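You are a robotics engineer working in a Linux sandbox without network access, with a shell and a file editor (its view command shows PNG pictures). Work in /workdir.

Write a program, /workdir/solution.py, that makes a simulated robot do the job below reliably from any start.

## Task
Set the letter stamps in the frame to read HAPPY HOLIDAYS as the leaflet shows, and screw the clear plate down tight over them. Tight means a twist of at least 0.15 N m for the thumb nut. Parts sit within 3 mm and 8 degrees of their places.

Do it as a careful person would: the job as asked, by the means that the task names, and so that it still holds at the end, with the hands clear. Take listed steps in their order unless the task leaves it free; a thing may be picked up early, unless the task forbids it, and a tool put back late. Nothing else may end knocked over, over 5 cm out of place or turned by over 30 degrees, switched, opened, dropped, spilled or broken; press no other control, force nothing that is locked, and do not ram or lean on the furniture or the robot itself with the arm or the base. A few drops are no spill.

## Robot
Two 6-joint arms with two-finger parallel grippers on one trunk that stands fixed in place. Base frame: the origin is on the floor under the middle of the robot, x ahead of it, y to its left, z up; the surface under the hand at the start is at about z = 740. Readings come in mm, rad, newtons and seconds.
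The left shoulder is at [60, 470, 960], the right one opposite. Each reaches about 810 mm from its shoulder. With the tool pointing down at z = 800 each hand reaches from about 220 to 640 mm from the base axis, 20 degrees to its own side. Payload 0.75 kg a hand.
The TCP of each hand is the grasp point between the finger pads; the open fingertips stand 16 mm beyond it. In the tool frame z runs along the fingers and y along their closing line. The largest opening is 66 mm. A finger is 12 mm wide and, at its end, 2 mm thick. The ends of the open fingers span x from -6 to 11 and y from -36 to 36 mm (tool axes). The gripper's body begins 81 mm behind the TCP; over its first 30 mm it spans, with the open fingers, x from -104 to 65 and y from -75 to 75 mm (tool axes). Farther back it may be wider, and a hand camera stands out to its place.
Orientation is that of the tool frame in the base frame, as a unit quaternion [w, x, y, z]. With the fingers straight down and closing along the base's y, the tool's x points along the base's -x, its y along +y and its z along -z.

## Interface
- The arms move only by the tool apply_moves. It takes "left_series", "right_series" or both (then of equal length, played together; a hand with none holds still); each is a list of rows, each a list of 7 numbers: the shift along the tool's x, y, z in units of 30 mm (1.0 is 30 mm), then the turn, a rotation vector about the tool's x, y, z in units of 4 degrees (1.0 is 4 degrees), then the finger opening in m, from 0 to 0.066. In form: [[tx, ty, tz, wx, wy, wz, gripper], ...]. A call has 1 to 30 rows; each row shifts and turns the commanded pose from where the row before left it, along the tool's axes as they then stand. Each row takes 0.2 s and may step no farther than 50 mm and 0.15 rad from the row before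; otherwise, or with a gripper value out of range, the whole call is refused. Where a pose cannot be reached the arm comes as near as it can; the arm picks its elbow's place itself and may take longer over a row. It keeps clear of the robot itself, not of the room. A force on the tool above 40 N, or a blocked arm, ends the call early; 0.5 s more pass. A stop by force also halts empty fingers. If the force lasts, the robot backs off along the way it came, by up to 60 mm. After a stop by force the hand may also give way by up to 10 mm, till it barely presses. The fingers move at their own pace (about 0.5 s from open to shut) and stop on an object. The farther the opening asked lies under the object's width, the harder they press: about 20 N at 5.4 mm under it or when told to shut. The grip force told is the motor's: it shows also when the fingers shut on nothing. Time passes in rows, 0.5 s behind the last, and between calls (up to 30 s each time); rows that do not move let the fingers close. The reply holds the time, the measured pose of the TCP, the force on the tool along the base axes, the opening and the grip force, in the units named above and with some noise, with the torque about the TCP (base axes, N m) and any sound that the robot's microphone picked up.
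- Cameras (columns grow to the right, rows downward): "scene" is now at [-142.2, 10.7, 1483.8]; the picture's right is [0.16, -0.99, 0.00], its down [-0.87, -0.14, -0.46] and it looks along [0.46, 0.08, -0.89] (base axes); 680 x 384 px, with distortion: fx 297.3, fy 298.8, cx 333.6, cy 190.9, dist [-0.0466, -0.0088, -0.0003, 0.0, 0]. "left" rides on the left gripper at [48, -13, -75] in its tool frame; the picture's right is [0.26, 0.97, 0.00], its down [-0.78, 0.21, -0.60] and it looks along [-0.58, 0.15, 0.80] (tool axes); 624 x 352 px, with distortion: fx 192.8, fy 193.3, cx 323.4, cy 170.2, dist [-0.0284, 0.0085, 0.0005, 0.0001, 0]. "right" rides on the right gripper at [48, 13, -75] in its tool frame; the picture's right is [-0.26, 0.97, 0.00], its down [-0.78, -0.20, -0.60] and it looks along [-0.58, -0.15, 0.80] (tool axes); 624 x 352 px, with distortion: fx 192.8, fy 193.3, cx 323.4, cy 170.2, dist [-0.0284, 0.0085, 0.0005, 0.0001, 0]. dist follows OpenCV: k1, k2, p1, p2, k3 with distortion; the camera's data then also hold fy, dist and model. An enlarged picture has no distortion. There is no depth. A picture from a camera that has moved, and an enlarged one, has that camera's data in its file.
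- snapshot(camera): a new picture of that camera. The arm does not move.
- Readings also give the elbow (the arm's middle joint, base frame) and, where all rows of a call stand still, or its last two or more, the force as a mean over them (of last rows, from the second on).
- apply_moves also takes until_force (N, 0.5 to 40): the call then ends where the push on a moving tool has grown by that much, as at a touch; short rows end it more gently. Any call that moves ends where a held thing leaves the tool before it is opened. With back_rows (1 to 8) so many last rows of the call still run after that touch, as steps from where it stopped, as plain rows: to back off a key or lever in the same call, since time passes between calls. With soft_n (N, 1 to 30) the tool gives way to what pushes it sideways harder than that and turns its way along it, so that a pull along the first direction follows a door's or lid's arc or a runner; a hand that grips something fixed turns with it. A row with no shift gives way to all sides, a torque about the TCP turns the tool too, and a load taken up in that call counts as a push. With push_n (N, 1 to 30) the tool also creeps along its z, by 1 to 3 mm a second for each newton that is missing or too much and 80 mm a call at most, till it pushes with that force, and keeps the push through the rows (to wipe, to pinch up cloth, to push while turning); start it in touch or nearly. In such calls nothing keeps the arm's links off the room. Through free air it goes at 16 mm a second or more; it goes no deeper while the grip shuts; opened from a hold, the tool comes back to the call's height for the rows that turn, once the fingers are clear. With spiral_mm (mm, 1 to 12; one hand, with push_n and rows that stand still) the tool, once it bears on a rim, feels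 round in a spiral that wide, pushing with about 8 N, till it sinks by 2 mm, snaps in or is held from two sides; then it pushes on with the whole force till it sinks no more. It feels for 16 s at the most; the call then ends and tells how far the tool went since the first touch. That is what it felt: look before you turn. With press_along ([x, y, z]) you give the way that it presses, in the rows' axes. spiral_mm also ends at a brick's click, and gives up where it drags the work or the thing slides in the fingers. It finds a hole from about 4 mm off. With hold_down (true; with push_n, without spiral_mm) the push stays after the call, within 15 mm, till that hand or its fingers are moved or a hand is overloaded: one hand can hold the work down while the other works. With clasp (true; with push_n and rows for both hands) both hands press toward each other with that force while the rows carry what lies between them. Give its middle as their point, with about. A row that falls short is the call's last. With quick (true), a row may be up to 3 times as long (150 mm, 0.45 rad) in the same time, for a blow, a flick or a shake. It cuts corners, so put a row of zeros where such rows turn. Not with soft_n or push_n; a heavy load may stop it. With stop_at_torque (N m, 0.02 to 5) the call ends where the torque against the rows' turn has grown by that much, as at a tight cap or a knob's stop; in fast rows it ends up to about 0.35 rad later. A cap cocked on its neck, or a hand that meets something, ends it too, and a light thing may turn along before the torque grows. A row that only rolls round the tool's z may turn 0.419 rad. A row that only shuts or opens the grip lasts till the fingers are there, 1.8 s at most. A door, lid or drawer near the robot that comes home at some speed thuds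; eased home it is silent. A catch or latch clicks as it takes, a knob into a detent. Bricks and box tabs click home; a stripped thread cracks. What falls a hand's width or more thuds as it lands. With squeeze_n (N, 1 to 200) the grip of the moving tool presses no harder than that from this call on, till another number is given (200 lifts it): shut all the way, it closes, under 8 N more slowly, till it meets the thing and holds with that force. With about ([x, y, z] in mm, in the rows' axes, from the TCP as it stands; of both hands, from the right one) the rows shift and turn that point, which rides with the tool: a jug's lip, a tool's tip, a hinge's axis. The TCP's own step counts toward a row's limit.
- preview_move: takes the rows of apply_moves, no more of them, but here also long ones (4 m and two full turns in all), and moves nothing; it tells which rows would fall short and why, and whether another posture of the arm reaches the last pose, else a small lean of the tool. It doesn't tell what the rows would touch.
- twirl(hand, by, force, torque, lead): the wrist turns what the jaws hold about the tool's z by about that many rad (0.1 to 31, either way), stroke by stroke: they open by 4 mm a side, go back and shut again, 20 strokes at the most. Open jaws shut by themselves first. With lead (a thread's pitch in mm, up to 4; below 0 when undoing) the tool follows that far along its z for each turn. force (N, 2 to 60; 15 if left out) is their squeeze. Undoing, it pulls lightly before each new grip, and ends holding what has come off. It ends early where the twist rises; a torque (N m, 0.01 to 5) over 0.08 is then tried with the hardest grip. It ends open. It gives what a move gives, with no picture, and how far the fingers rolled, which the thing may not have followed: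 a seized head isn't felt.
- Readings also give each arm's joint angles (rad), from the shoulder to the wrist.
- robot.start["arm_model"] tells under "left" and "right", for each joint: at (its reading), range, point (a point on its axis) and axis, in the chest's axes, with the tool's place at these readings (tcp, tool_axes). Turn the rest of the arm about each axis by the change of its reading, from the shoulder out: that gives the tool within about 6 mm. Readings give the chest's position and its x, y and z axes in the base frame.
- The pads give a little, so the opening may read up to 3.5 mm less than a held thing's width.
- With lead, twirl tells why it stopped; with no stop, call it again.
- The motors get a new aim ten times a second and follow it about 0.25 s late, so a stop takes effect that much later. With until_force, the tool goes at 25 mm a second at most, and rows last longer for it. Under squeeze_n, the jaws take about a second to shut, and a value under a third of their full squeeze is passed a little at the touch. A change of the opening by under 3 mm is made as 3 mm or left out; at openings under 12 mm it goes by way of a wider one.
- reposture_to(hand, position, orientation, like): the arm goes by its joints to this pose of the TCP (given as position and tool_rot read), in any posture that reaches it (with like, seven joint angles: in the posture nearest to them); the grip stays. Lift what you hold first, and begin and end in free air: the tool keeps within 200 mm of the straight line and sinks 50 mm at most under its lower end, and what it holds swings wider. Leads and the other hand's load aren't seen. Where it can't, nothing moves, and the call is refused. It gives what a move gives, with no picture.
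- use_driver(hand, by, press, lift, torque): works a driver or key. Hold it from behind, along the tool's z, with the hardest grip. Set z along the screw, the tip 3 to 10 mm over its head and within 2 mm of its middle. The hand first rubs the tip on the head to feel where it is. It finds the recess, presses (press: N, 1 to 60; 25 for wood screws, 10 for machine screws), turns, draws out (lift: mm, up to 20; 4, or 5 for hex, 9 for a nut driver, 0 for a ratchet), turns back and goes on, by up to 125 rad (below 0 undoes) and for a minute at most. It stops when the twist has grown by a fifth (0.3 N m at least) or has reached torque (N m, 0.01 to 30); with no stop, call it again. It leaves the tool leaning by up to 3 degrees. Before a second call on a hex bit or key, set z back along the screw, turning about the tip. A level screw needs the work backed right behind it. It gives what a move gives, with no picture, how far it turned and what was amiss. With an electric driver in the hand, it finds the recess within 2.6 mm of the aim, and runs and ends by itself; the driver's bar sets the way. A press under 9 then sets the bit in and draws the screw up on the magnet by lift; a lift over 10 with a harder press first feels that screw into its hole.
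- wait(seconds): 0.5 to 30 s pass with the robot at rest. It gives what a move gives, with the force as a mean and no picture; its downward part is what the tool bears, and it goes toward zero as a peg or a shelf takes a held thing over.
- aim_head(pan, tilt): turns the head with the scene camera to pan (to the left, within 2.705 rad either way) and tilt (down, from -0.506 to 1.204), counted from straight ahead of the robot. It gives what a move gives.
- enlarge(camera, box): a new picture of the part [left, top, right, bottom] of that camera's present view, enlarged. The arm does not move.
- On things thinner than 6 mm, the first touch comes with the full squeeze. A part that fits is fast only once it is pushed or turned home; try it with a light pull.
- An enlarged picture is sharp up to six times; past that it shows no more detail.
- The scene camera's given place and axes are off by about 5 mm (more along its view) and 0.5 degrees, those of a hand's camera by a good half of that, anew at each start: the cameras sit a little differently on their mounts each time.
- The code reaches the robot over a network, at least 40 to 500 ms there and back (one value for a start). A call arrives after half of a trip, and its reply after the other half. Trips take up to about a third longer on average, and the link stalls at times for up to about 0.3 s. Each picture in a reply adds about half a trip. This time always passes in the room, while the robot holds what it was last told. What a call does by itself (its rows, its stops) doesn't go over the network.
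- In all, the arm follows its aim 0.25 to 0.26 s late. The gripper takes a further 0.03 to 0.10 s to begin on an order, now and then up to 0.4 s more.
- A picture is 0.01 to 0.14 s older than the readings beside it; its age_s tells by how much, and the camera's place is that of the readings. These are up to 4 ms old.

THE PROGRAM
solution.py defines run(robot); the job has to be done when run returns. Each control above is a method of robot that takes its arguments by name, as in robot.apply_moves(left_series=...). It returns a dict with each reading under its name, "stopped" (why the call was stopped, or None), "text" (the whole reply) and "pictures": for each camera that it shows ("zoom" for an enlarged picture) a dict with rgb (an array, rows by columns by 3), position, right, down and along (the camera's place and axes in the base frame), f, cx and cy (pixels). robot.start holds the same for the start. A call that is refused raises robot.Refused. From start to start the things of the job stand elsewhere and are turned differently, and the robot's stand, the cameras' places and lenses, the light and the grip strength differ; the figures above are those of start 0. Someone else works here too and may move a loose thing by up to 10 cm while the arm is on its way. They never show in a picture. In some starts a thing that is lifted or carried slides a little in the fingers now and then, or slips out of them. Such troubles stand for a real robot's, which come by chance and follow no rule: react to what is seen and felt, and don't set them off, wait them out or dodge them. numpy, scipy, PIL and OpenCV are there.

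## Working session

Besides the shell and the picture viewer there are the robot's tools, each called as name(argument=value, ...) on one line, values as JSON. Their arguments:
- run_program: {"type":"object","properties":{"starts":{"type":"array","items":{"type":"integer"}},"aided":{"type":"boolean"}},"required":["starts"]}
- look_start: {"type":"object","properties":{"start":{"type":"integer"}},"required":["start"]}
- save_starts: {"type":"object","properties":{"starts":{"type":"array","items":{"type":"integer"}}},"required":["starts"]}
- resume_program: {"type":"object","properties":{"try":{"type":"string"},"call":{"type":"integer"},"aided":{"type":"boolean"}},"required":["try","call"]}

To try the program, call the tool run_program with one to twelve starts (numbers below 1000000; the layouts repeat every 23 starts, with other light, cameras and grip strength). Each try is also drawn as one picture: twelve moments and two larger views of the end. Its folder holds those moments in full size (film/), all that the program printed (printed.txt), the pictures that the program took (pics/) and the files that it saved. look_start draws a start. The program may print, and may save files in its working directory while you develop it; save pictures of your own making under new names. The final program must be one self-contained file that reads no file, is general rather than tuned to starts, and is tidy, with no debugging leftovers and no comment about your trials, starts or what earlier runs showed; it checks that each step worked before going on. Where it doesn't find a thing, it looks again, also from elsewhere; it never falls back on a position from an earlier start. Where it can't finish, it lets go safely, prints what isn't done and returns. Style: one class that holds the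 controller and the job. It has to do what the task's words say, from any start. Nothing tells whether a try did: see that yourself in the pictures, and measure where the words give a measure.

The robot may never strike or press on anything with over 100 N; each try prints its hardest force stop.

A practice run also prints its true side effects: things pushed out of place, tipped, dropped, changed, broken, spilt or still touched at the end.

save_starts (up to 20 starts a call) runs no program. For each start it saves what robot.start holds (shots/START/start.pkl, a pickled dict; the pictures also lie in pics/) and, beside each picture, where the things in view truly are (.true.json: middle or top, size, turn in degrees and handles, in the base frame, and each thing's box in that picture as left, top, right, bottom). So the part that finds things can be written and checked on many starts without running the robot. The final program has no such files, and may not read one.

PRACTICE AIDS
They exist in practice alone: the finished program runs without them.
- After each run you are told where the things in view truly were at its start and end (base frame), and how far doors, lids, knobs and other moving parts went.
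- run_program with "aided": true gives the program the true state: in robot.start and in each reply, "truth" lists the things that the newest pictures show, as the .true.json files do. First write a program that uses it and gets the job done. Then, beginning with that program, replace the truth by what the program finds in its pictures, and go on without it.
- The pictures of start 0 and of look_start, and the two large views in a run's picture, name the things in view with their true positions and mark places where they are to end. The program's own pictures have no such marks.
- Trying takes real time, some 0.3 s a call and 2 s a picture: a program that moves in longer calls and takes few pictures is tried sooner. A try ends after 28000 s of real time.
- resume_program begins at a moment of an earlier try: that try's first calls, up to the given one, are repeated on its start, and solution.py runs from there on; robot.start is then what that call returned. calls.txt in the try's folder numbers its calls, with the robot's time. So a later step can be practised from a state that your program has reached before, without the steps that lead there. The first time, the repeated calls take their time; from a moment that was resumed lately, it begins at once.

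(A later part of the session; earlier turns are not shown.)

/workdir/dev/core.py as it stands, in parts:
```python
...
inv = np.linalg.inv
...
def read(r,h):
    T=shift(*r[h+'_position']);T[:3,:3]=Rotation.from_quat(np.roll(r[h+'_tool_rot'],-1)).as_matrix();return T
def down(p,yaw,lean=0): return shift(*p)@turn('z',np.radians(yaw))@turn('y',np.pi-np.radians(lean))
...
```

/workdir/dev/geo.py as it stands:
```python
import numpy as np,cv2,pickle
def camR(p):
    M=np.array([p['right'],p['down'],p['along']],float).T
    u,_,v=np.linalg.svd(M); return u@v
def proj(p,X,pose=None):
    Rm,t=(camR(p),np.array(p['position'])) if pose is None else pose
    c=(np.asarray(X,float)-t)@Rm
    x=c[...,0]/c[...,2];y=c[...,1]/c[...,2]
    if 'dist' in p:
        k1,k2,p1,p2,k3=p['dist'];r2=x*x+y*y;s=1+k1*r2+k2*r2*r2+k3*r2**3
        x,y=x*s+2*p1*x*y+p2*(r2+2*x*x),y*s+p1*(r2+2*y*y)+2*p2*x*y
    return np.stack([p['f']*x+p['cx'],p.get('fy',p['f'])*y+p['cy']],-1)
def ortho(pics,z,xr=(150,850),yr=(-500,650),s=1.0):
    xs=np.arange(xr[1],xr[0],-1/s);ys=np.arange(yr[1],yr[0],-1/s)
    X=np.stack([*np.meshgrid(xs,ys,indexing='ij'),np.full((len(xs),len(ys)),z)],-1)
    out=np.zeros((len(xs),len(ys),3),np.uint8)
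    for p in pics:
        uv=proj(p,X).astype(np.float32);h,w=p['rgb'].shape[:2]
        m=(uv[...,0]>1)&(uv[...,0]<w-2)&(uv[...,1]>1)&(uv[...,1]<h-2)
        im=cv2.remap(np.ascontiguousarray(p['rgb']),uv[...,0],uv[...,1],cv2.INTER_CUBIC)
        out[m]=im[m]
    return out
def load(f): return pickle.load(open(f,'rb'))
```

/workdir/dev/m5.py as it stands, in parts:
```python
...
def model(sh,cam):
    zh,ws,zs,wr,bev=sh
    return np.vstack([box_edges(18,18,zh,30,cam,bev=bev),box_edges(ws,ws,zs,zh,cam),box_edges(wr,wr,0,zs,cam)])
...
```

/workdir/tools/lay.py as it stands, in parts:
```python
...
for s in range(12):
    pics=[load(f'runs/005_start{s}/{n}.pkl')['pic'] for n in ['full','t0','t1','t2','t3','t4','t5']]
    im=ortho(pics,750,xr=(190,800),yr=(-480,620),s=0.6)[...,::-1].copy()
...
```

View /workdir/view/a.png

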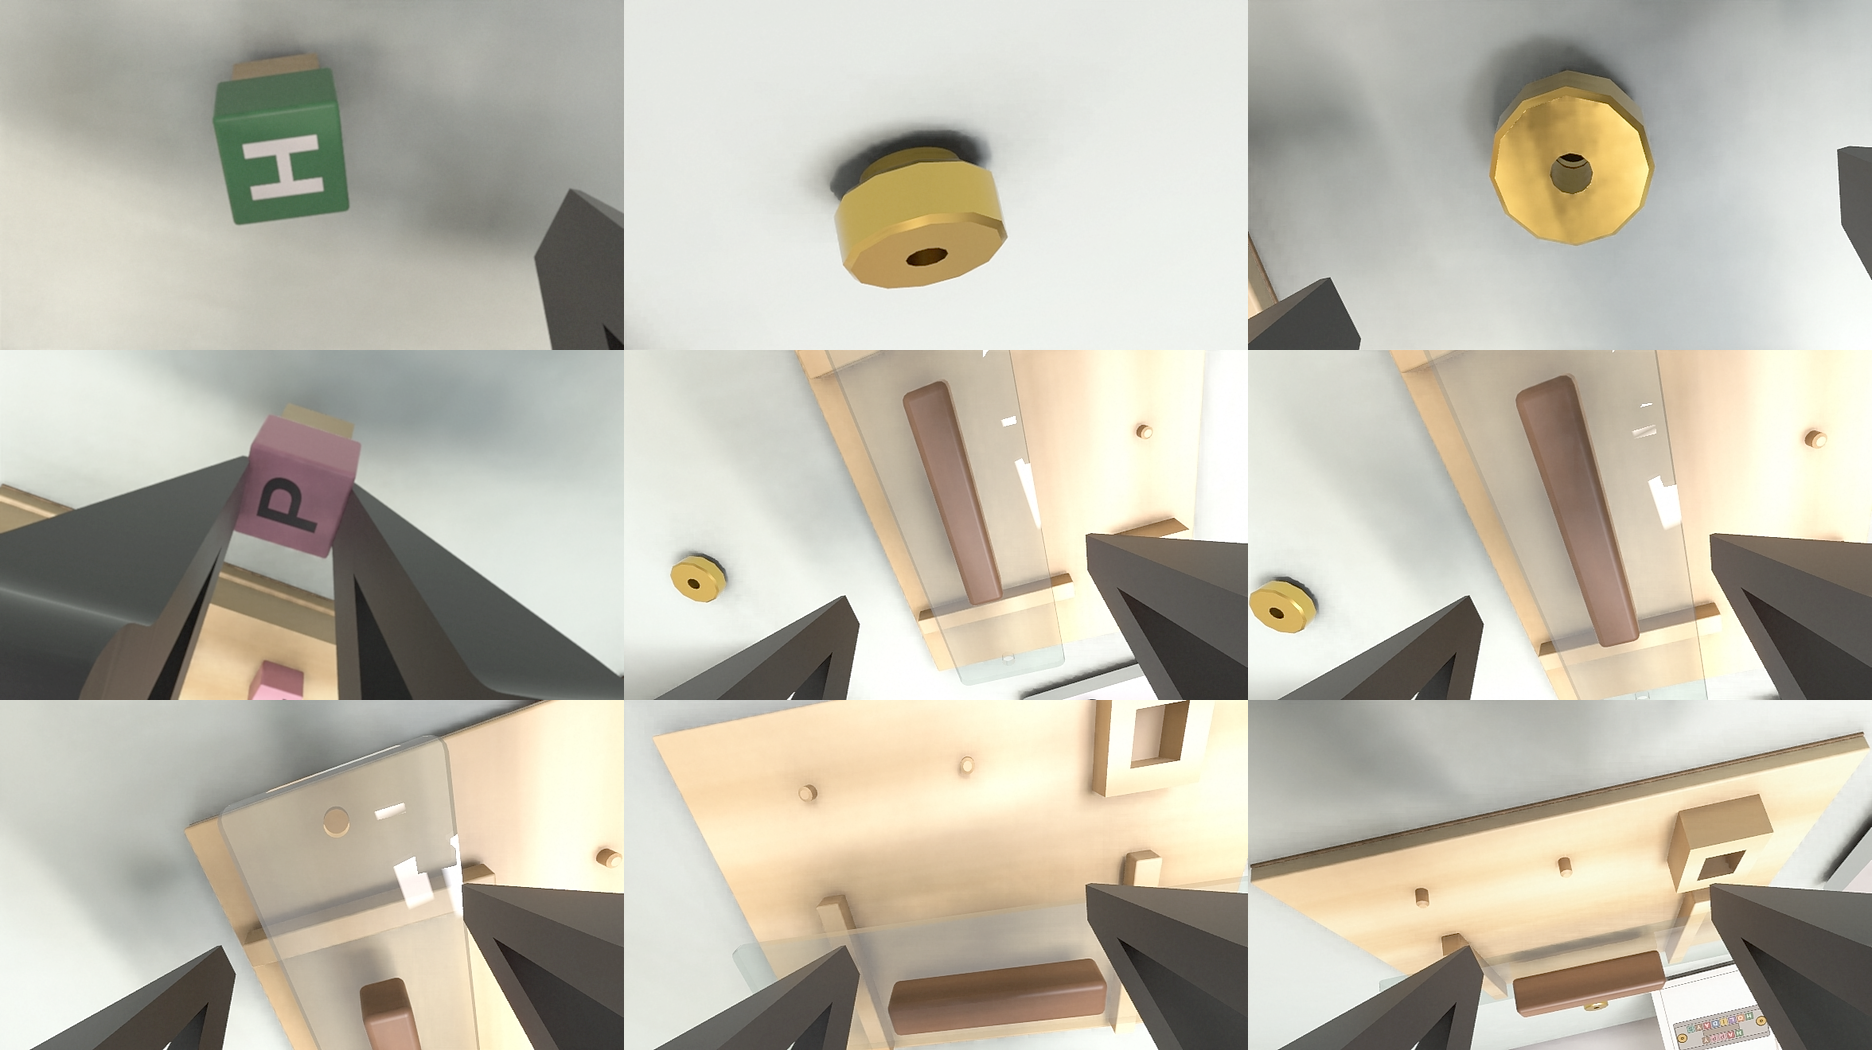

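```bash
cd /workdir; cat > dev/g1.py <<'E'
import pickle,cv2,numpy as np
d=pickle.load(open('dev/faces.pkl','rb'));ims=[];out={}
for k,im in d.items():
    g=cv2.GaussianBlur(im.astype(np.float32),(0,0),1.)
    bg=np.median(np.vstack([g[40:60,60:260].reshape(-1,3),g[260:280,60:260].reshape(-1,3)]),0)
    v=np.linalg.norm(g-bg,axis=2);v[:55]=0;v[265:]=0;v[:,55:]=v[:,55:];v[:,:55]=0;v[:,265:]=0
    t=np.percentile(v[v>v.max()*.6],50)/2
    v4=cv2.resize(v,None,fx=4,fy=4,interpolation=cv2.INTER_CUBIC)
    cs,_=cv2.findContours((v4>t).astype(np.uint8),cv2.RETR_LIST,cv2.CHAIN_APPROX_NONE)
    cs=[c for c in cs if cv2.contourArea(c)>5000]
    allp=np.vstack(cs)[:,0];mid=(allp.min(0)+allp.max(0))/2
    ps=[cv2.approxPolyDP(c,8,True)[:,0] for c in cs]
    print(k,((allp.max(0)-allp.min(0))/128).round(2),'|'.join(' '.join('%d,%d'%tuple(np.round((p-mid)*[1,-1]/6.4)) for p in P) for P in ps))
    o=im[...,::-1].copy()
    for P in ps: cv2.polylines(o,[(P*4).astype(np.int32)],True,(0,0,255),1,cv2.LINE_AA,4)
    ims.append(o[40:280,40:280])
cv2.imwrite('view/a.png',np.vstack([np.hstack(ims[:6]),np.hstack(ims[6:]+[ims[0]*0])]))
E
python3 dev/g1.py
```

```text
H1 [4.63 5.41] -46,53 -45,-53 -25,-54 -23,-52 -22,-9 21,-9 23,-10 23,-53 45,-53 46,53 24,53 22,11 -21,11 -23,12 -23,53
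H2 [4.75 5.38] 44,53 22,52 22,13 21,11 -22,11 -25,52 -28,53 -47,52 -45,-53 -22,-53 -23,-10 -21,-8 22,-8 25,-52 47,-52
A1 [5.16 5.41] 0,33 14,-6 14,-9 -13,-8|-12,53 -51,-53 -29,-53 -19,-27 19,-27 21,-29 31,-53 51,-53 51,-50 14,52 11,54
P [4.38 5.37] -21,36 3,37 16,33 20,29 22,20 21,13 18,6 7,0 -21,1|26,49 10,53 -43,53 -42,-53 -22,-53 -22,-18 -21,-16 18,-14 29,-9 37,-2 43,12 43,27 38,40
S [4.54 5.38] -22,51 -34,44 -39,36 -41,23 -38,10 -32,4 -22,-1 18,-12 24,-18 24,-28 21,-33 16,-36 -6,-38 -19,-34 -28,-23 -45,-26 -42,-35 -33,-46 -16,-52 10,-53 30,-48 40,-40 44,-32 45,-20 42,-8 35,-1 27,4 -14,15 -19,20 -21,27 -19,32 -15,36 -1,39 15,35 23,26 40,28 42,31 39,39 31,47 18,52 -9,54
I [1.1  5.23] -8,52 -10,51 -11,-50 -9,-52 9,-52 11,-49 11,50 9,52
L [4.02 5.36] -39,53 -39,-53 39,-53 40,-39 38,-37 -17,-35 -16,52 -19,54
D [4.8  5.39] -23,36 -5,36 8,33 16,27 22,18 25,6 23,-15 16,-27 7,-34 -5,-37 -23,-36 -25,-35 -25,33|-47,53 -47,-53 4,-53 17,-50 30,-43 42,-28 46,-17 48,-4 45,20 37,36 24,46 9,52 -10,54
Y [4.77 5.37] -47,53 -47,50 -12,-9 -11,-52 10,-53 12,-10 48,52 25,53 -1,10 -25,52
O [5.34 5.41] -6,36 6,36 16,32 26,21 30,8 30,-8 26,-23 17,-32 6,-36 -7,-36 -18,-31 -26,-22 -31,-8 -31,8 -27,22 -18,32|-14,53 -23,51 -36,44 -44,35 -49,27 -53,5 -53,-8 -50,-22 -40,-38 -31,-46 -21,-51 4,-54 22,-51 32,-45 41,-38 50,-21 53,1 50,22 41,38 26,49 10,54
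Y2 [4.85 5.35] -48,53 -12,-10 -12,-53 9,-53 11,-10 49,52 26,52 -1,9 -25,53
```

View /workdir/view/a.png

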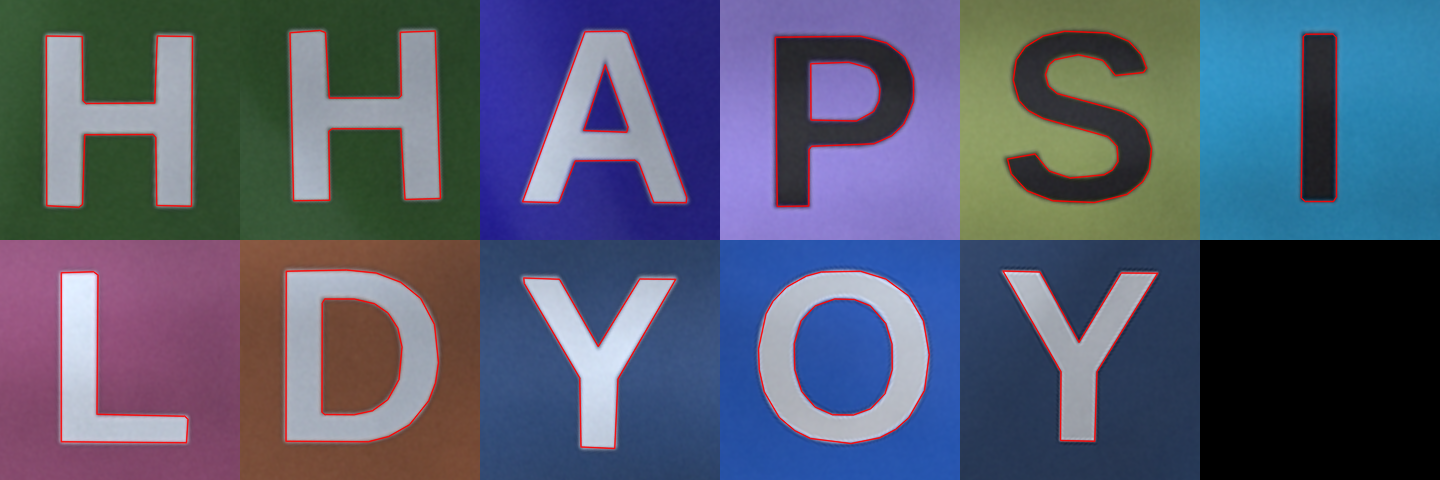

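```bash
cd /workdir; cat > dev/c1.py <<'E'
import sys,json,glob; sys.path.insert(0,'dev')
from geo import *
from scipy.spatial.transform import Rotation as R
img=np.full((900,1800,3),255,np.uint8)
def feat(c):
    l=np.log(np.asarray(c,float)+8);return np.stack([l[...,0]-l[...,1],(l[...,0]+l[...,1])/2-l[...,2]],-1)
def put(c,wb,r=3):
    for k,w in enumerate((0,feat(wb))):
        f=feat(c)-w;cv2.circle(img,(int(900*k+380+f[0]*300),int(600-f[1]*300)),r,tuple(int(x) for x in np.array(c)[::-1]*.9),-1)
for s in range(12):
    pics=[load(f'runs/005_start{s}/{n}.pkl')['pic'] for n in ['t0','t1','t2','t3','t4','t5']]
    tr=json.load(open(glob.glob(f'shots/{s}/pics/*scene.true.json')[0]))['things']
    meds=[np.median(p['rgb'].reshape(-1,3),0) for p in pics];print(s,np.array(meds).astype(int).tolist())
    wb=np.median(meds,0)
    def patch(X,r):
        for p in pics:
            u=proj(p,X);h,w=p['rgb'].shape[:2]
            if r<u[0]<w-r and r<u[1]<h-r: return cv2.GaussianBlur(p['rgb'],(0,0),1)[int(u[1])-r:int(u[1])+r,int(u[0])-r:int(u[0])+r].reshape(-1,3)
    for t in tr:
        c=np.array(t['centre']);P=patch(c+[0,0,8 if 'letter' in t['name'] else 5],14)
        if P is None: continue
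        _,lab,cen=cv2.kmeans(P.astype(np.float32),5,None,(3,20,.5),2,cv2.KMEANS_PP_CENTERS)
        for c_ in cen: put(c_,wb)
for k in (0,1):
    for v in np.arange(-1,1.6,.5):
        cv2.line(img,(int(900*k+380+v*300),0),(int(900*k+380+v*300),900),(220,220,220) if v else (0,0,0));cv2.line(img,(900*k,int(600-v*300)),(900*k+880,int(600-v*300)),(220,220,220) if v else (0,0,0))
cv2.imwrite('view/a.png',img)
E
timeout 250 python3 dev/c1.py
```

```text
0 [[147, 155, 151], [165, 168, 163], [137, 143, 139], [144, 155, 154], [167, 177, 175], [135, 144, 142]]
1 [[236, 238, 223], [252, 250, 233], [221, 223, 207], [242, 249, 237], [253, 253, 252], [221, 225, 212]]
2 [[145, 158, 158], [160, 167, 166], [134, 145, 145], [137, 154, 156], [165, 180, 181], [128, 142, 143]]
3 [[152, 155, 152], [163, 164, 160], [140, 145, 140], [158, 166, 164], [169, 175, 172], [145, 151, 148]]
4 [[190, 203, 197], [208, 214, 205], [178, 189, 181], [192, 209, 206], [218, 233, 227], [175, 188, 183]]
5 [[159, 162, 149], [171, 169, 156], [144, 146, 135], [163, 169, 159], [177, 181, 168], [142, 146, 136]]
6 [[165, 175, 170], [182, 187, 180], [155, 165, 159], [171, 185, 183], [187, 199, 195], [154, 164, 162]]
7 [[172, 170, 160], [183, 175, 163], [157, 155, 145], [176, 178, 169], [189, 187, 177], [149, 149, 141]]
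8 [[217, 224, 214], [225, 229, 219], [202, 210, 198], [232, 244, 236], [241, 252, 242], [211, 220, 211]]
9 [[154, 161, 152], [160, 164, 154], [135, 142, 134], [160, 172, 164], [166, 176, 167], [131, 140, 133]]
10 [[162, 168, 159], [174, 175, 164], [152, 158, 147], [164, 173, 166], [184, 192, 182], [150, 157, 149]]
11 [[145, 147, 130], [158, 155, 136], [136, 138, 119], [146, 152, 136], [165, 169, 150], [136, 139, 123]]
```

View /workdir/view/a.png

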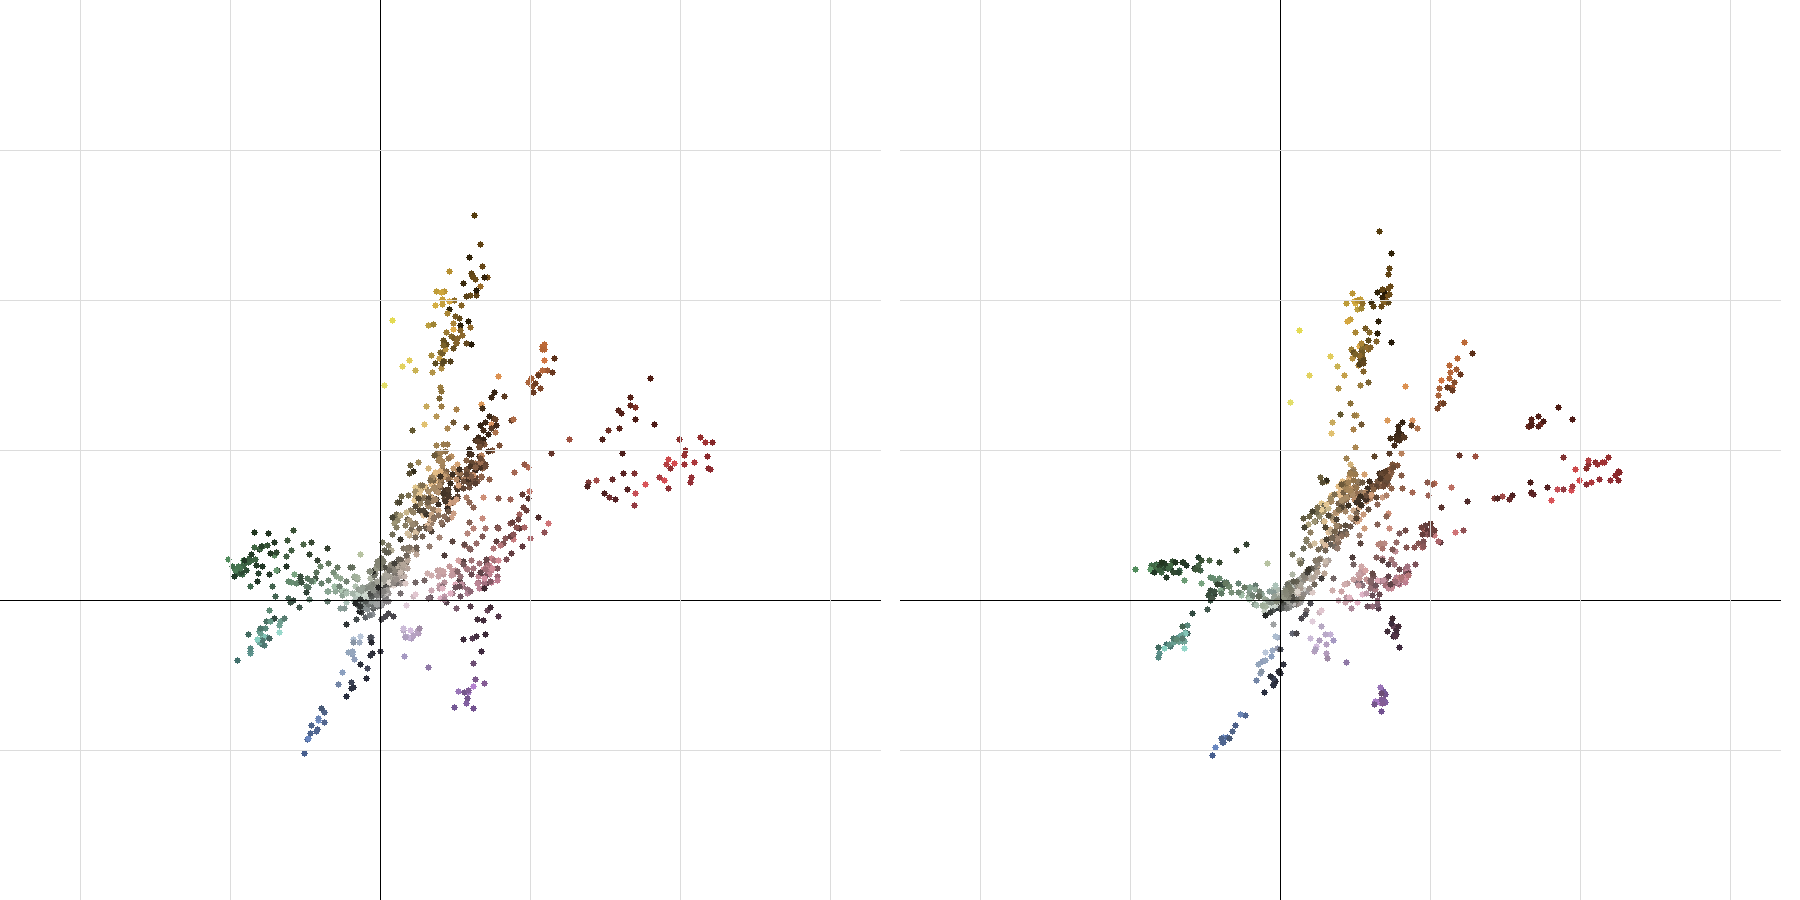

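```bash
mkdir -p /workdir/dev/src; cd /workdir
cat > tools/build.py <<'E'
import glob
parts=sorted(glob.glob('/workdir/dev/src/*.py'))
open('/workdir/dev/job.py','w').write(''.join(open(p).read() for p in parts))
E
cat > dev/src/00_head.py <<'E'
"""Set letter stamps to HAPPY HOLIDAYS in their frame and screw the clear plate down over them.

Lengths are in mm and angles in rad; a pose is a 4 x 4 matrix in the base frame.
"""
from types import SimpleNamespace as Bag

import cv2
import numpy as np
from numpy.linalg import inv, norm
from scipy.optimize import least_squares
from scipy.spatial import ConvexHull
from scipy.spatial.transform import Rotation

DEG = np.pi / 180
TABLE = 740.0

# Head colour (log red/green, log yellow/blue, brightness against the table), ink (1 white, -1 black)
# and outline (tenths of a mm) of each letter.
LETTERS = {
    "H": ((-0.40, 0.11, 0.5), 1, "-46,54 -46,-54 -23,-54 -23,-8 23,-8 23,-54 46,-54 46,54 23,54 23,11 -23,11 -23,54"),
    "A": ((1.00, 0.42, 0.5), 1, "-13,54 -52,-54 -29,-54 -20,-27 20,-27 29,-54 52,-54 13,54 | 0,36 15,-9 -15,-9"),
    "P": ((0.40, 0.07, 0.8), -1, "-43,54 -43,-54 -21,-54 -21,-16 15,-15 29,-9 38,0 43,12 43,27 38,40 26,50 10,54"
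                                 " | -21,36 3,37 16,33 22,22 19,8 7,1 -21,1"),
    "Y": ((0.36, 0.42, 0.45), 1, "-48,54 -11,-10 -11,-54 11,-54 11,-10 48,54 25,54 0,9 -25,54"),
    "O": ((0.58, 0.75, 0.7), 1, "0,55 24,51 42,38 51,20 54,0 51,-20 42,-38 24,-51 0,-55 -24,-51 -42,-38 -51,-20 -54,0"
                                " -51,20 -42,38 -24,51 | 0,37 17,32 27,21 31,0 27,-21 17,-32 0,-37 -17,-32 -27,-21"
                                " -31,0 -27,21 -17,32"),
    "L": ((0.34, -0.30, 0.7), 1, "-40,54 -40,-54 40,-54 40,-36 -17,-36 -17,54"),
    "I": ((0.24, 0.98, 0.8), -1, "-11,54 -11,-54 11,-54 11,54"),
    "D": ((-0.17, -0.42, 0.6), 1, "-47,54 -47,-54 4,-54 30,-44 42,-28 48,-4 45,20 37,36 24,47 5,54"
                                  " | -25,36 -3,36 16,27 25,6 23,-15 14,-29 -3,-36 -25,-36"),
    "S": ((-0.37, -0.14, 0.8), -1, "-22,51 -36,42 -41,23 -34,5 18,-12 24,-23 16,-36 -6,-38 -19,-34 -25,-23 -45,-26"
                                   " -35,-45 -16,-53 10,-54 30,-49 42,-37 45,-20 35,0 -14,15 -21,27 -1,39 15,35 21,26"
                                   " 42,29 32,47 4,55"),
}
POCKETS = [(letter, (i - (len(word) - 1) / 2) * 21.0, y)
           for word, y in (("HAPPY", 20.0), ("HOLIDAYS", -20.0)) for i, letter in enumerate(word)]
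STUDS = (-100.0, 100.0)


def shift(x=0.0, y=0.0, z=0.0):
    x, y, z = np.broadcast_arrays(x, y, z)
    pose = np.tile(np.eye(4), x.shape + (1, 1))
    pose[..., 0, 3], pose[..., 1, 3], pose[..., 2, 3] = x, y, z
    return pose


def turn(axis, angle):
    i, j = {"x": (1, 2), "y": (2, 0), "z": (0, 1)}[axis]
    pose = np.tile(np.eye(4), np.shape(angle) + (1, 1))
    pose[..., i, i] = pose[..., j, j] = np.cos(angle)
    pose[..., j, i], pose[..., i, j] = np.sin(angle), -np.sin(angle)
    return pose


def from_vector(vector):
    """The pose of a shift and a rotation vector."""
    pose = shift(*vector[:3])
    pose[:3, :3] = Rotation.from_rotvec(vector[3:]).as_matrix()
    return pose


def to_vector(pose):
    return np.concatenate([pose[..., :3, 3], Rotation.from_matrix(pose[..., :3, :3]).as_rotvec()], -1)


def apply(pose, points):
    return np.asarray(points, float) @ np.swapaxes(pose[..., :3, :3], -1, -2) + pose[..., None, :3, 3]


def heading(pose):
    return np.arctan2(pose[1, 0], pose[0, 0])


def wrap(angle, period=2 * np.pi):
    return (angle + period / 2) % period - period / 2


def ring(radius, z, x=0.0, corners=16):
    angles = np.arange(corners) * 2 * np.pi / corners
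    return np.c_[x + radius * np.cos(angles), radius * np.sin(angles), np.full(corners, z)]


def oblong(length, width, z, x=0.0, y=0.0, cut=0.0):
    corners = [(1, 1), (-1, 1), (-1, -1), (1, -1)]
    cuts = [[(0, cut), (cut, 0)][::a * b] if cut else [(0, 0)] for a, b in corners]
    return np.array([(x + a * (length / 2 - u), y + b * (width / 2 - v), z)
                     for (a, b), pairs in zip(corners, cuts) for u, v in pairs])


def solid(*rings, crease=0.5):
    """A convex body. Edges flatter than the crease (a cosine) show only on its silhouette."""
    points = np.vstack(rings)
    hull = ConvexHull(points)
    normals = hull.equations[:, :3]
    edges = [(*points[np.delete(hull.simplices[i], k)], normals[i], normals[j], normals[i] @ normals[j] < crease)
             for i, neighbours in enumerate(hull.neighbors) for k, j in enumerate(neighbours)
             if i < j and normals[i] @ normals[j] < 0.9999]
    return Bag(points=points, planes=np.unique(hull.equations.round(5), axis=0), edges=edges)


def block(length, width, low, high, x=0.0, y=0.0, cut=0.0, bevel=0.0):
    levels = [(low, bevel), (low + bevel, 0), (high - bevel, 0), (high, bevel)] if bevel else [(low, 0), (high, 0)]
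    return solid(*[oblong(length - 2 * inset, width - 2 * inset, z, x, y, cut) for z, inset in levels])


def shape(solids, marks, spacing, **traits):
    """Bodies and the outlines marked on them, with all their edges sampled for matching against pictures."""
    edges = [edge for body in solids for edge in body.edges]
    for mark in marks:
        normal = np.cross(mark - mark.mean(0), np.roll(mark, -1, 0) - mark.mean(0)).sum(0)
        normal *= np.sign(normal[2]) / norm(normal)
        edges += [(a, b, normal, normal, True) for a, b in zip(mark, np.roll(mark, -1, 0))]
    samples = []
    for a, b, left, right, sharp in edges:
        length = norm(b - a)
        count = int(length / spacing + 0.6)
        samples += [(a + (b - a) * (k + 0.7) / (count + 0.4), (b - a) / length, left, right, sharp)
                    for k in range(count)]
    points, tangents, left, right, sharp = map(np.array, zip(*samples))
    return Bag(solids=solids, points=points, tangents=tangents, left=left, right=right, sharp=sharp,
               corners=np.vstack([body.points for body in solids]), **traits)


E
cat > dev/src/10_class.py <<'E'
class StampSetter:
E
cat > dev/src/30_vision.py <<'E'

    # ---------------------------------------------------------------- pictures

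    @staticmethod
    def view_of(picture, pose=None):
        """A picture without distortion, with its camera's pose and the channels that edges are sought in."""
        if pose is None:
            pose = shift(*picture["position"])
            pose[:3, :3] = Rotation.from_matrix(np.array([picture[k] for k in ("right", "down", "along")]).T).as_matrix()
        red, green, blue = cv2.split(np.log(cv2.GaussianBlur(picture["rgb"].astype(np.float32), (0, 0), 0.7) + 25))
        channels = cv2.merge([(red + green + blue) / 3, 1.6 * (red - green), 0.8 * (red + green) - 1.6 * blue])
        return Bag(rgb=picture["rgb"], channels=channels, pose=pose, f=picture["f"],
                   centre=np.array([picture["cx"], picture["cy"]]), size=np.array(picture["rgb"].shape[1::-1]))

    @staticmethod
    def project(view, points):
        local = apply(inv(view.pose), points)
        return view.f * local[:, :2] / np.maximum(local[:, 2:], 1.0) + view.centre

    @staticmethod
    def cast(view, pixel, height):
        """Where the ray through a pixel meets a level plane."""
        ray = view.pose[:3, :3] @ np.r_[(pixel - view.centre) / view.f, 1.0]
        return view.pose[:3, 3] + ray * (height - view.pose[2, 3]) / min(ray[2], -1e-3)

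    @staticmethod
    def sample(image, pixels):
        pixels = pixels.astype(np.float32)
        return cv2.remap(image, pixels[..., 0], pixels[..., 1], cv2.INTER_LINEAR, borderMode=cv2.BORDER_REPLICATE)

    @staticmethod
    def screened(points, eye, body, margin):
        """Which points a convex body, grown by the margin, hides from the eye."""
        start = points @ body.planes[:, :3].T + body.planes[:, 3] - margin
        slope = (eye - points) @ body.planes[:, :3].T
        crossing = -start / np.where(abs(slope) < 1e-9, 1e-9, slope)
        enter = np.where(slope < 0, crossing, 0.0).max(1)
        return np.maximum(enter, 0.0) < np.where(slope >= 0, crossing, 1.0).min(1)

    def in_sight(self, view, model, pose, points, others):
        """Which points of a thing lie in the picture, hidden neither by itself nor by the other things."""
        eye = view.pose[:3, 3]
        world = apply(pose, points)
        pixels = self.project(view, world)
        seen = ((pixels > 4) & (pixels < view.size - 5)).all(1)
        for body in model.solids:
            seen &= ~self.screened(points, apply(inv(pose), eye)[0], body, -0.1)
        for other in others:
            back = inv(other.pose)
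            for body in other.model.solids:
                seen &= ~self.screened(apply(back, world), apply(back, eye)[0], body, other.model.halo)
        return seen

    def outline(self, view, model, pose, others):
        """The visible edge samples of a thing: their places on it, their pixels and their normals in the picture."""
        rays = apply(inv(pose), view.pose[:3, 3]) - model.points
        left, right = (rays * model.left).sum(1) > 0, (rays * model.right).sum(1) > 0
        shown = np.flatnonzero((left ^ right) | (left & model.sharp))
        shown = shown[self.in_sight(view, model, pose, model.points[shown], others)]
        points = model.points[shown]
        pixels = self.project(view, apply(pose, points))
        along = self.project(view, apply(pose, points + 0.1 * model.tangents[shown])) - pixels
        return points, pixels, along[:, ::-1] * [1, -1] / (norm(along, axis=1, keepdims=True) + 1e-9)

    def edge_offsets(self, view, pixels, normals, reach):
        """How far along each normal the picture has an edge, and whether it has one within reach."""
        steps = np.arange(-reach - 1.5, reach + 1.6, 0.5)
        lines = pixels[:, None] + normals[:, None] * steps[:, None]
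        side = (normals[:, ::-1] * [1, -1])[:, None]
        profile = sum(self.sample(view.channels, lines + k * side) for k in (-1.5, 0, 1.5)) / 3
        slope, steps = norm(profile[:, 4:] - profile[:, :-4], axis=2), steps[2:-2]
        before, here, after = slope[:, :-2], slope[:, 1:-1], slope[:, 2:]
        merit = np.sqrt(here) * (1 - 0.6 * (steps[1:-1] / reach) ** 2) * ((here >= before) & (here > after))
        best = np.arange(len(pixels)), merit.argmax(1)
        fraction = (before[best] - after[best]) / np.minimum(before[best] - 2 * here[best] + after[best], -1e-9)
        return steps[1:-1][best[1]] + 0.25 * np.clip(fraction, -2, 2), (merit[best] > 0) & (here[best] > 0.035)

    def fit(self, views, model, pose, others, slack):
        """Refine a pose on the edges. Slack is how far it may stray, as shifts and turns in the base axes.

        Returns the pose and the share of its visible edges that the pictures bear out.
        """
        prior, support = pose, 0.0
        for reach_mm in np.array([2.5, 1.8, 1.2, 0.8, 0.5, 0.4]) * model.grain:
            rows, misses, reaches, total = [], [], [], 0
            for view in views:
                points, pixels, normals = self.outline(view, model, pose, others)
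                if len(points) == 0:
                    continue
                world = apply(pose, points)
                scale = view.f / apply(inv(view.pose), world)[:, 2]
                reach = max(2.0, reach_mm * np.median(scale))
                offsets, found = self.edge_offsets(view, pixels, normals, reach)
                slant = (normals * (pixels - view.centre)).sum(1) / view.f
                push = (np.c_[normals, -slant] * scale[:, None]) @ view.pose[:3, :3].T
                rows.append(np.c_[push, np.cross(world - pose[:3, 3], push)][found])
                misses.append(offsets[found])
                reaches.append(np.full(found.sum(), reach))
                total += len(points)
            if sum(map(len, misses)) < 12:
                return pose, 0.0
            rows, misses, reaches = np.vstack(rows), np.concatenate(misses), np.concatenate(reaches)
            strayed = np.r_[pose[:3, 3] - prior[:3, 3], to_vector(pose @ inv(prior))[3:]]
            step = np.zeros(6)
            for width in (0.6, 0.4, 0.3, 0.3):
                weights = 1 / (1 + ((misses - rows @ step) / (width * reaches)) ** 2) ** 2 / (0.5 * reaches) ** 2
                step = np.linalg.solve(rows.T * weights @ rows + np.diag(slack ** -2),
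                                       rows.T * weights @ misses - strayed / slack ** 2)
            pose = shift(*pose[:3, 3]) @ from_vector(step) @ shift(*-pose[:3, 3]) @ pose
            support = np.exp(-((misses - rows @ step) / (0.5 * reaches)) ** 2).sum() / total
        return pose, support

    def search(self, view, model, guesses, radius, others):
        """Slide guessed poses across the picture by up to the radius. Returns (merit, pose), the best first."""
        depth = apply(inv(view.pose), guesses[0][:3, 3])[0, 2]
        if depth < 20:
            return []
        zoom = depth / view.f / model.grain
        slide = int(radius / model.grain) + 1
        outlines = [self.outline(view, model, guess, others) for guess in guesses]
        pixels = np.vstack([pixels for _, pixels, _ in outlines]) * zoom
        if len(pixels) == 0:
            return []
        corner = np.floor(pixels.min(0)) - slide - 2
        size = (np.ceil(pixels.max(0)) - corner + slide + 3).astype(int)
        smooth = cv2.blur(view.channels, (int(0.5 / zoom) * 2 + 1,) * 2) if zoom < 0.5 else view.channels
        patch = cv2.warpAffine(smooth, np.c_[np.eye(2) * zoom, -corner], tuple(size), borderMode=cv2.BORDER_REPLICATE)
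        across, down = cv2.Sobel(patch, -1, 1, 0) / 4, cv2.Sobel(patch, -1, 0, 1) / 4
        power = (across ** 2 + down ** 2).sum(2) + 1e-9
        strength = power / (power + 0.1 ** 2)
        maps = []
        for angle in np.arange(8) * np.pi / 8:
            share = ((across * np.float32(np.cos(angle)) + down * np.float32(np.sin(angle))) ** 2).sum(2) / power
            response = strength * share ** 4
            maps.append((response + cv2.dilate(response, np.ones((3, 3)))) / 2)
        results = []
        for guess, (_, pixels, normals) in zip(guesses, outlines):
            if len(pixels) < 12:
                continue
            bins = np.round(np.arctan2(normals[:, 1], normals[:, 0]) * 8 / np.pi).astype(int) % 8
            merit = np.zeros((2 * slide + 1,) * 2, np.float32)
            for (u, v), k in zip(np.round(pixels * zoom - corner).astype(int), bins):
                merit += maps[k][v - slide:v + slide + 1, u - slide:u + slide + 1]
            v, u = np.unravel_index(merit.argmax(), merit.shape)
            moved = view.pose[:3, :2] @ (np.array([u, v]) - slide) * model.grain
            results.append((merit.max() / (len(pixels) + 8), shift(*moved) @ guess))
        return sorted(results, key=lambda result: -result[0])
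E
cat > dev/src/20_models.py <<'E'

    # ---------------------------------------------------------------- what the things look like

    @staticmethod
    def frame_model():
        posts = [solid(ring(radius, low, x), ring(radius, high, x))
                 for x in STUDS for radius, low, high in ((8, 0, 14), (3, 14, 30.5))]
        pockets = [oblong(14.8, 14.8, 0, x, y) for _, x, y in POCKETS]
        return shape([block(230, 90, -12, 0, cut=4)] + posts, pockets, 4.0, grain=1.6, halo=0.0)
E
python3 tools/build.py; cat > dev/dv.py <<'E'
import sys,pickle,json,glob,time; sys.path.insert(0,'/workdir/dev')
from job import *
np.set_printoptions(precision=2,suppress=True,linewidth=200)
def load(f): return pickle.load(open(f,'rb'))
def bare(): return StampSetter.__new__(StampSetter)
def draw(S,view,items,others=(),sc=1,crop=None,gamma=.75):
    im=cv2.resize((255*(view.rgb[...,::-1]/255.)**gamma).astype(np.uint8),None,fx=sc,fy=sc,interpolation=cv2.INTER_CUBIC);A=[]
    for m,T in items:
        _,px,_=S.outline(view,m,T,others);A.append(px)
        for u in px: cv2.circle(im,tuple(np.round(((u+.5)*sc-.5)*16).astype(int)),14,(0,0,255),-1,cv2.LINE_AA,4)
    if crop:
        c=S.project(view,items[0][1][:3,3])[0]*sc
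        im=cv2.getRectSubPix(im,(crop,crop) if np.isscalar(crop) else crop,(float(np.round(c[0])),float(np.round(c[1]))))
    return im
def grid(ims,cols,out='/workdir/view/a.png'):
    h=max(i.shape[0] for i in ims);w=max(i.shape[1] for i in ims);M=np.zeros(((len(ims)+cols-1)//cols*h,cols*w,3),np.uint8)
    for k,i in enumerate(ims): M[k//cols*h:k//cols*h+i.shape[0],k%cols*w:k%cols*w+i.shape[1]]=i
    cv2.imwrite(out,M)
def truth(s): return json.load(open(glob.glob(f'/workdir/shots/{s}/pics/*scene.true.json')[0]))['things']
E
cat > dev/e1.py <<'E'
from dv import *
import core
S=bare();m=S.frame_model();print(len(m.points));out={};ims=[]
for s in (4,7,9):
    d=load(f'/workdir/runs/011_start{s}/log.pkl');T0=shift(*d['frame']['centre'][:2],756.5)@turn('z',d['frame']['yaw']*DEG);out[s]=[]
    t=time.time()
    for a in d['log']:
        if 'pic' not in a: continue
        v=S.view_of(a['pic'])
        r=S.search(v,m,[T0@turn('z',y*DEG) for y in range(-8,9,2)],35,[])
        T,sup=max((S.fit([v],m,p,[],np.array([30,30,30,.1,.1,.1])) for _,p in r[:2]),key=lambda x:x[1])
        T,sup=S.fit([v],m,T,[],np.array([30,30,30,.1,.1,.1]))
        out[s].append(dict(h=a['h'],q=a['q'],qc=a['qc'],rel=inv(v.pose)@T,tool=core.read(a['r'],a['h']),cam=v.pose,sup=sup,T0=T0))
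        if len(out[s])%8==1: print(s,a['h'],round(r[0][0],2),round(sup,2),T[:3,3]-T0[:3,3],to_vector(T@inv(T0))[3:]/DEG)
        if len(out[s])%20==3: ims.append(draw(S,v,[(m,T)]))
    print(time.time()-t,np.sort([o['sup'] for o in out[s]])[[0,1,2,5,20,39]])
pickle.dump(out,open('/workdir/dev/e1.pkl','wb'));grid(ims,3)
E
cd dev; timeout 500 python3 e1.py
```

```text
876
4 left 0.65 0.72 [-1.    3.62 -8.65] [ 1.54  0.4  -0.5 ]
4 left 0.58 0.67 [ 0.01  4.6  -7.5 ] [ 1.9  -0.38 -0.52]
4 left 0.54 0.62 [3.26 4.46 0.36] [ 1.28 -2.06 -0.27]
4 right 0.65 0.51 [  5.18  -7.55 -10.32] [ 0.35  0.12 -2.01]
4 right 0.36 0.41 [ 9.51 -8.16  2.03] [-1.84 -1.74 -1.8 ]
3.3244564533233643 [0.41 0.41 0.42 0.51 0.69 0.92]
7 left 0.45 0.57 [-13.04  -3.75   8.81] [-1.97  1.61 -0.01]
7 left 0.58 0.73 [-16.27   2.82  -8.26] [-0.53  3.09  0.09]
7 left 0.44 0.37 [-14.46 -27.28  21.65] [1.52 1.84 1.25]
7 right 0.71 0.91 [-4.49  5.05  5.44] [ 0.64 -0.29  1.4 ]
7 right 0.68 0.88 [ 0.31  2.14 -3.04] [-0.8   0.01  1.35]
3.177013874053955 [0.22 0.37 0.38 0.42 0.66 0.92]
9 left 0.73 0.72 [-5.91 15.08  1.52] [ 3.86  1.32 -0.52]
9 left 0.61 0.67 [9.4  8.54 1.8 ] [ 2.3   0.32 -1.91]
9 left 0.7 0.75 [-8.75 10.33 -1.08] [ 2.95  2.11 -0.55]
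9 right 0.58 0.85 [-1.97  3.68 -4.82] [-3.12 -2.69  4.34]
9 right 0.46 0.66 [-18.13   7.84  -7.19] [-3.37 -2.49  5.6 ]
3.1547839641571045 [0.19 0.27 0.3  0.38 0.67 0.88]
```

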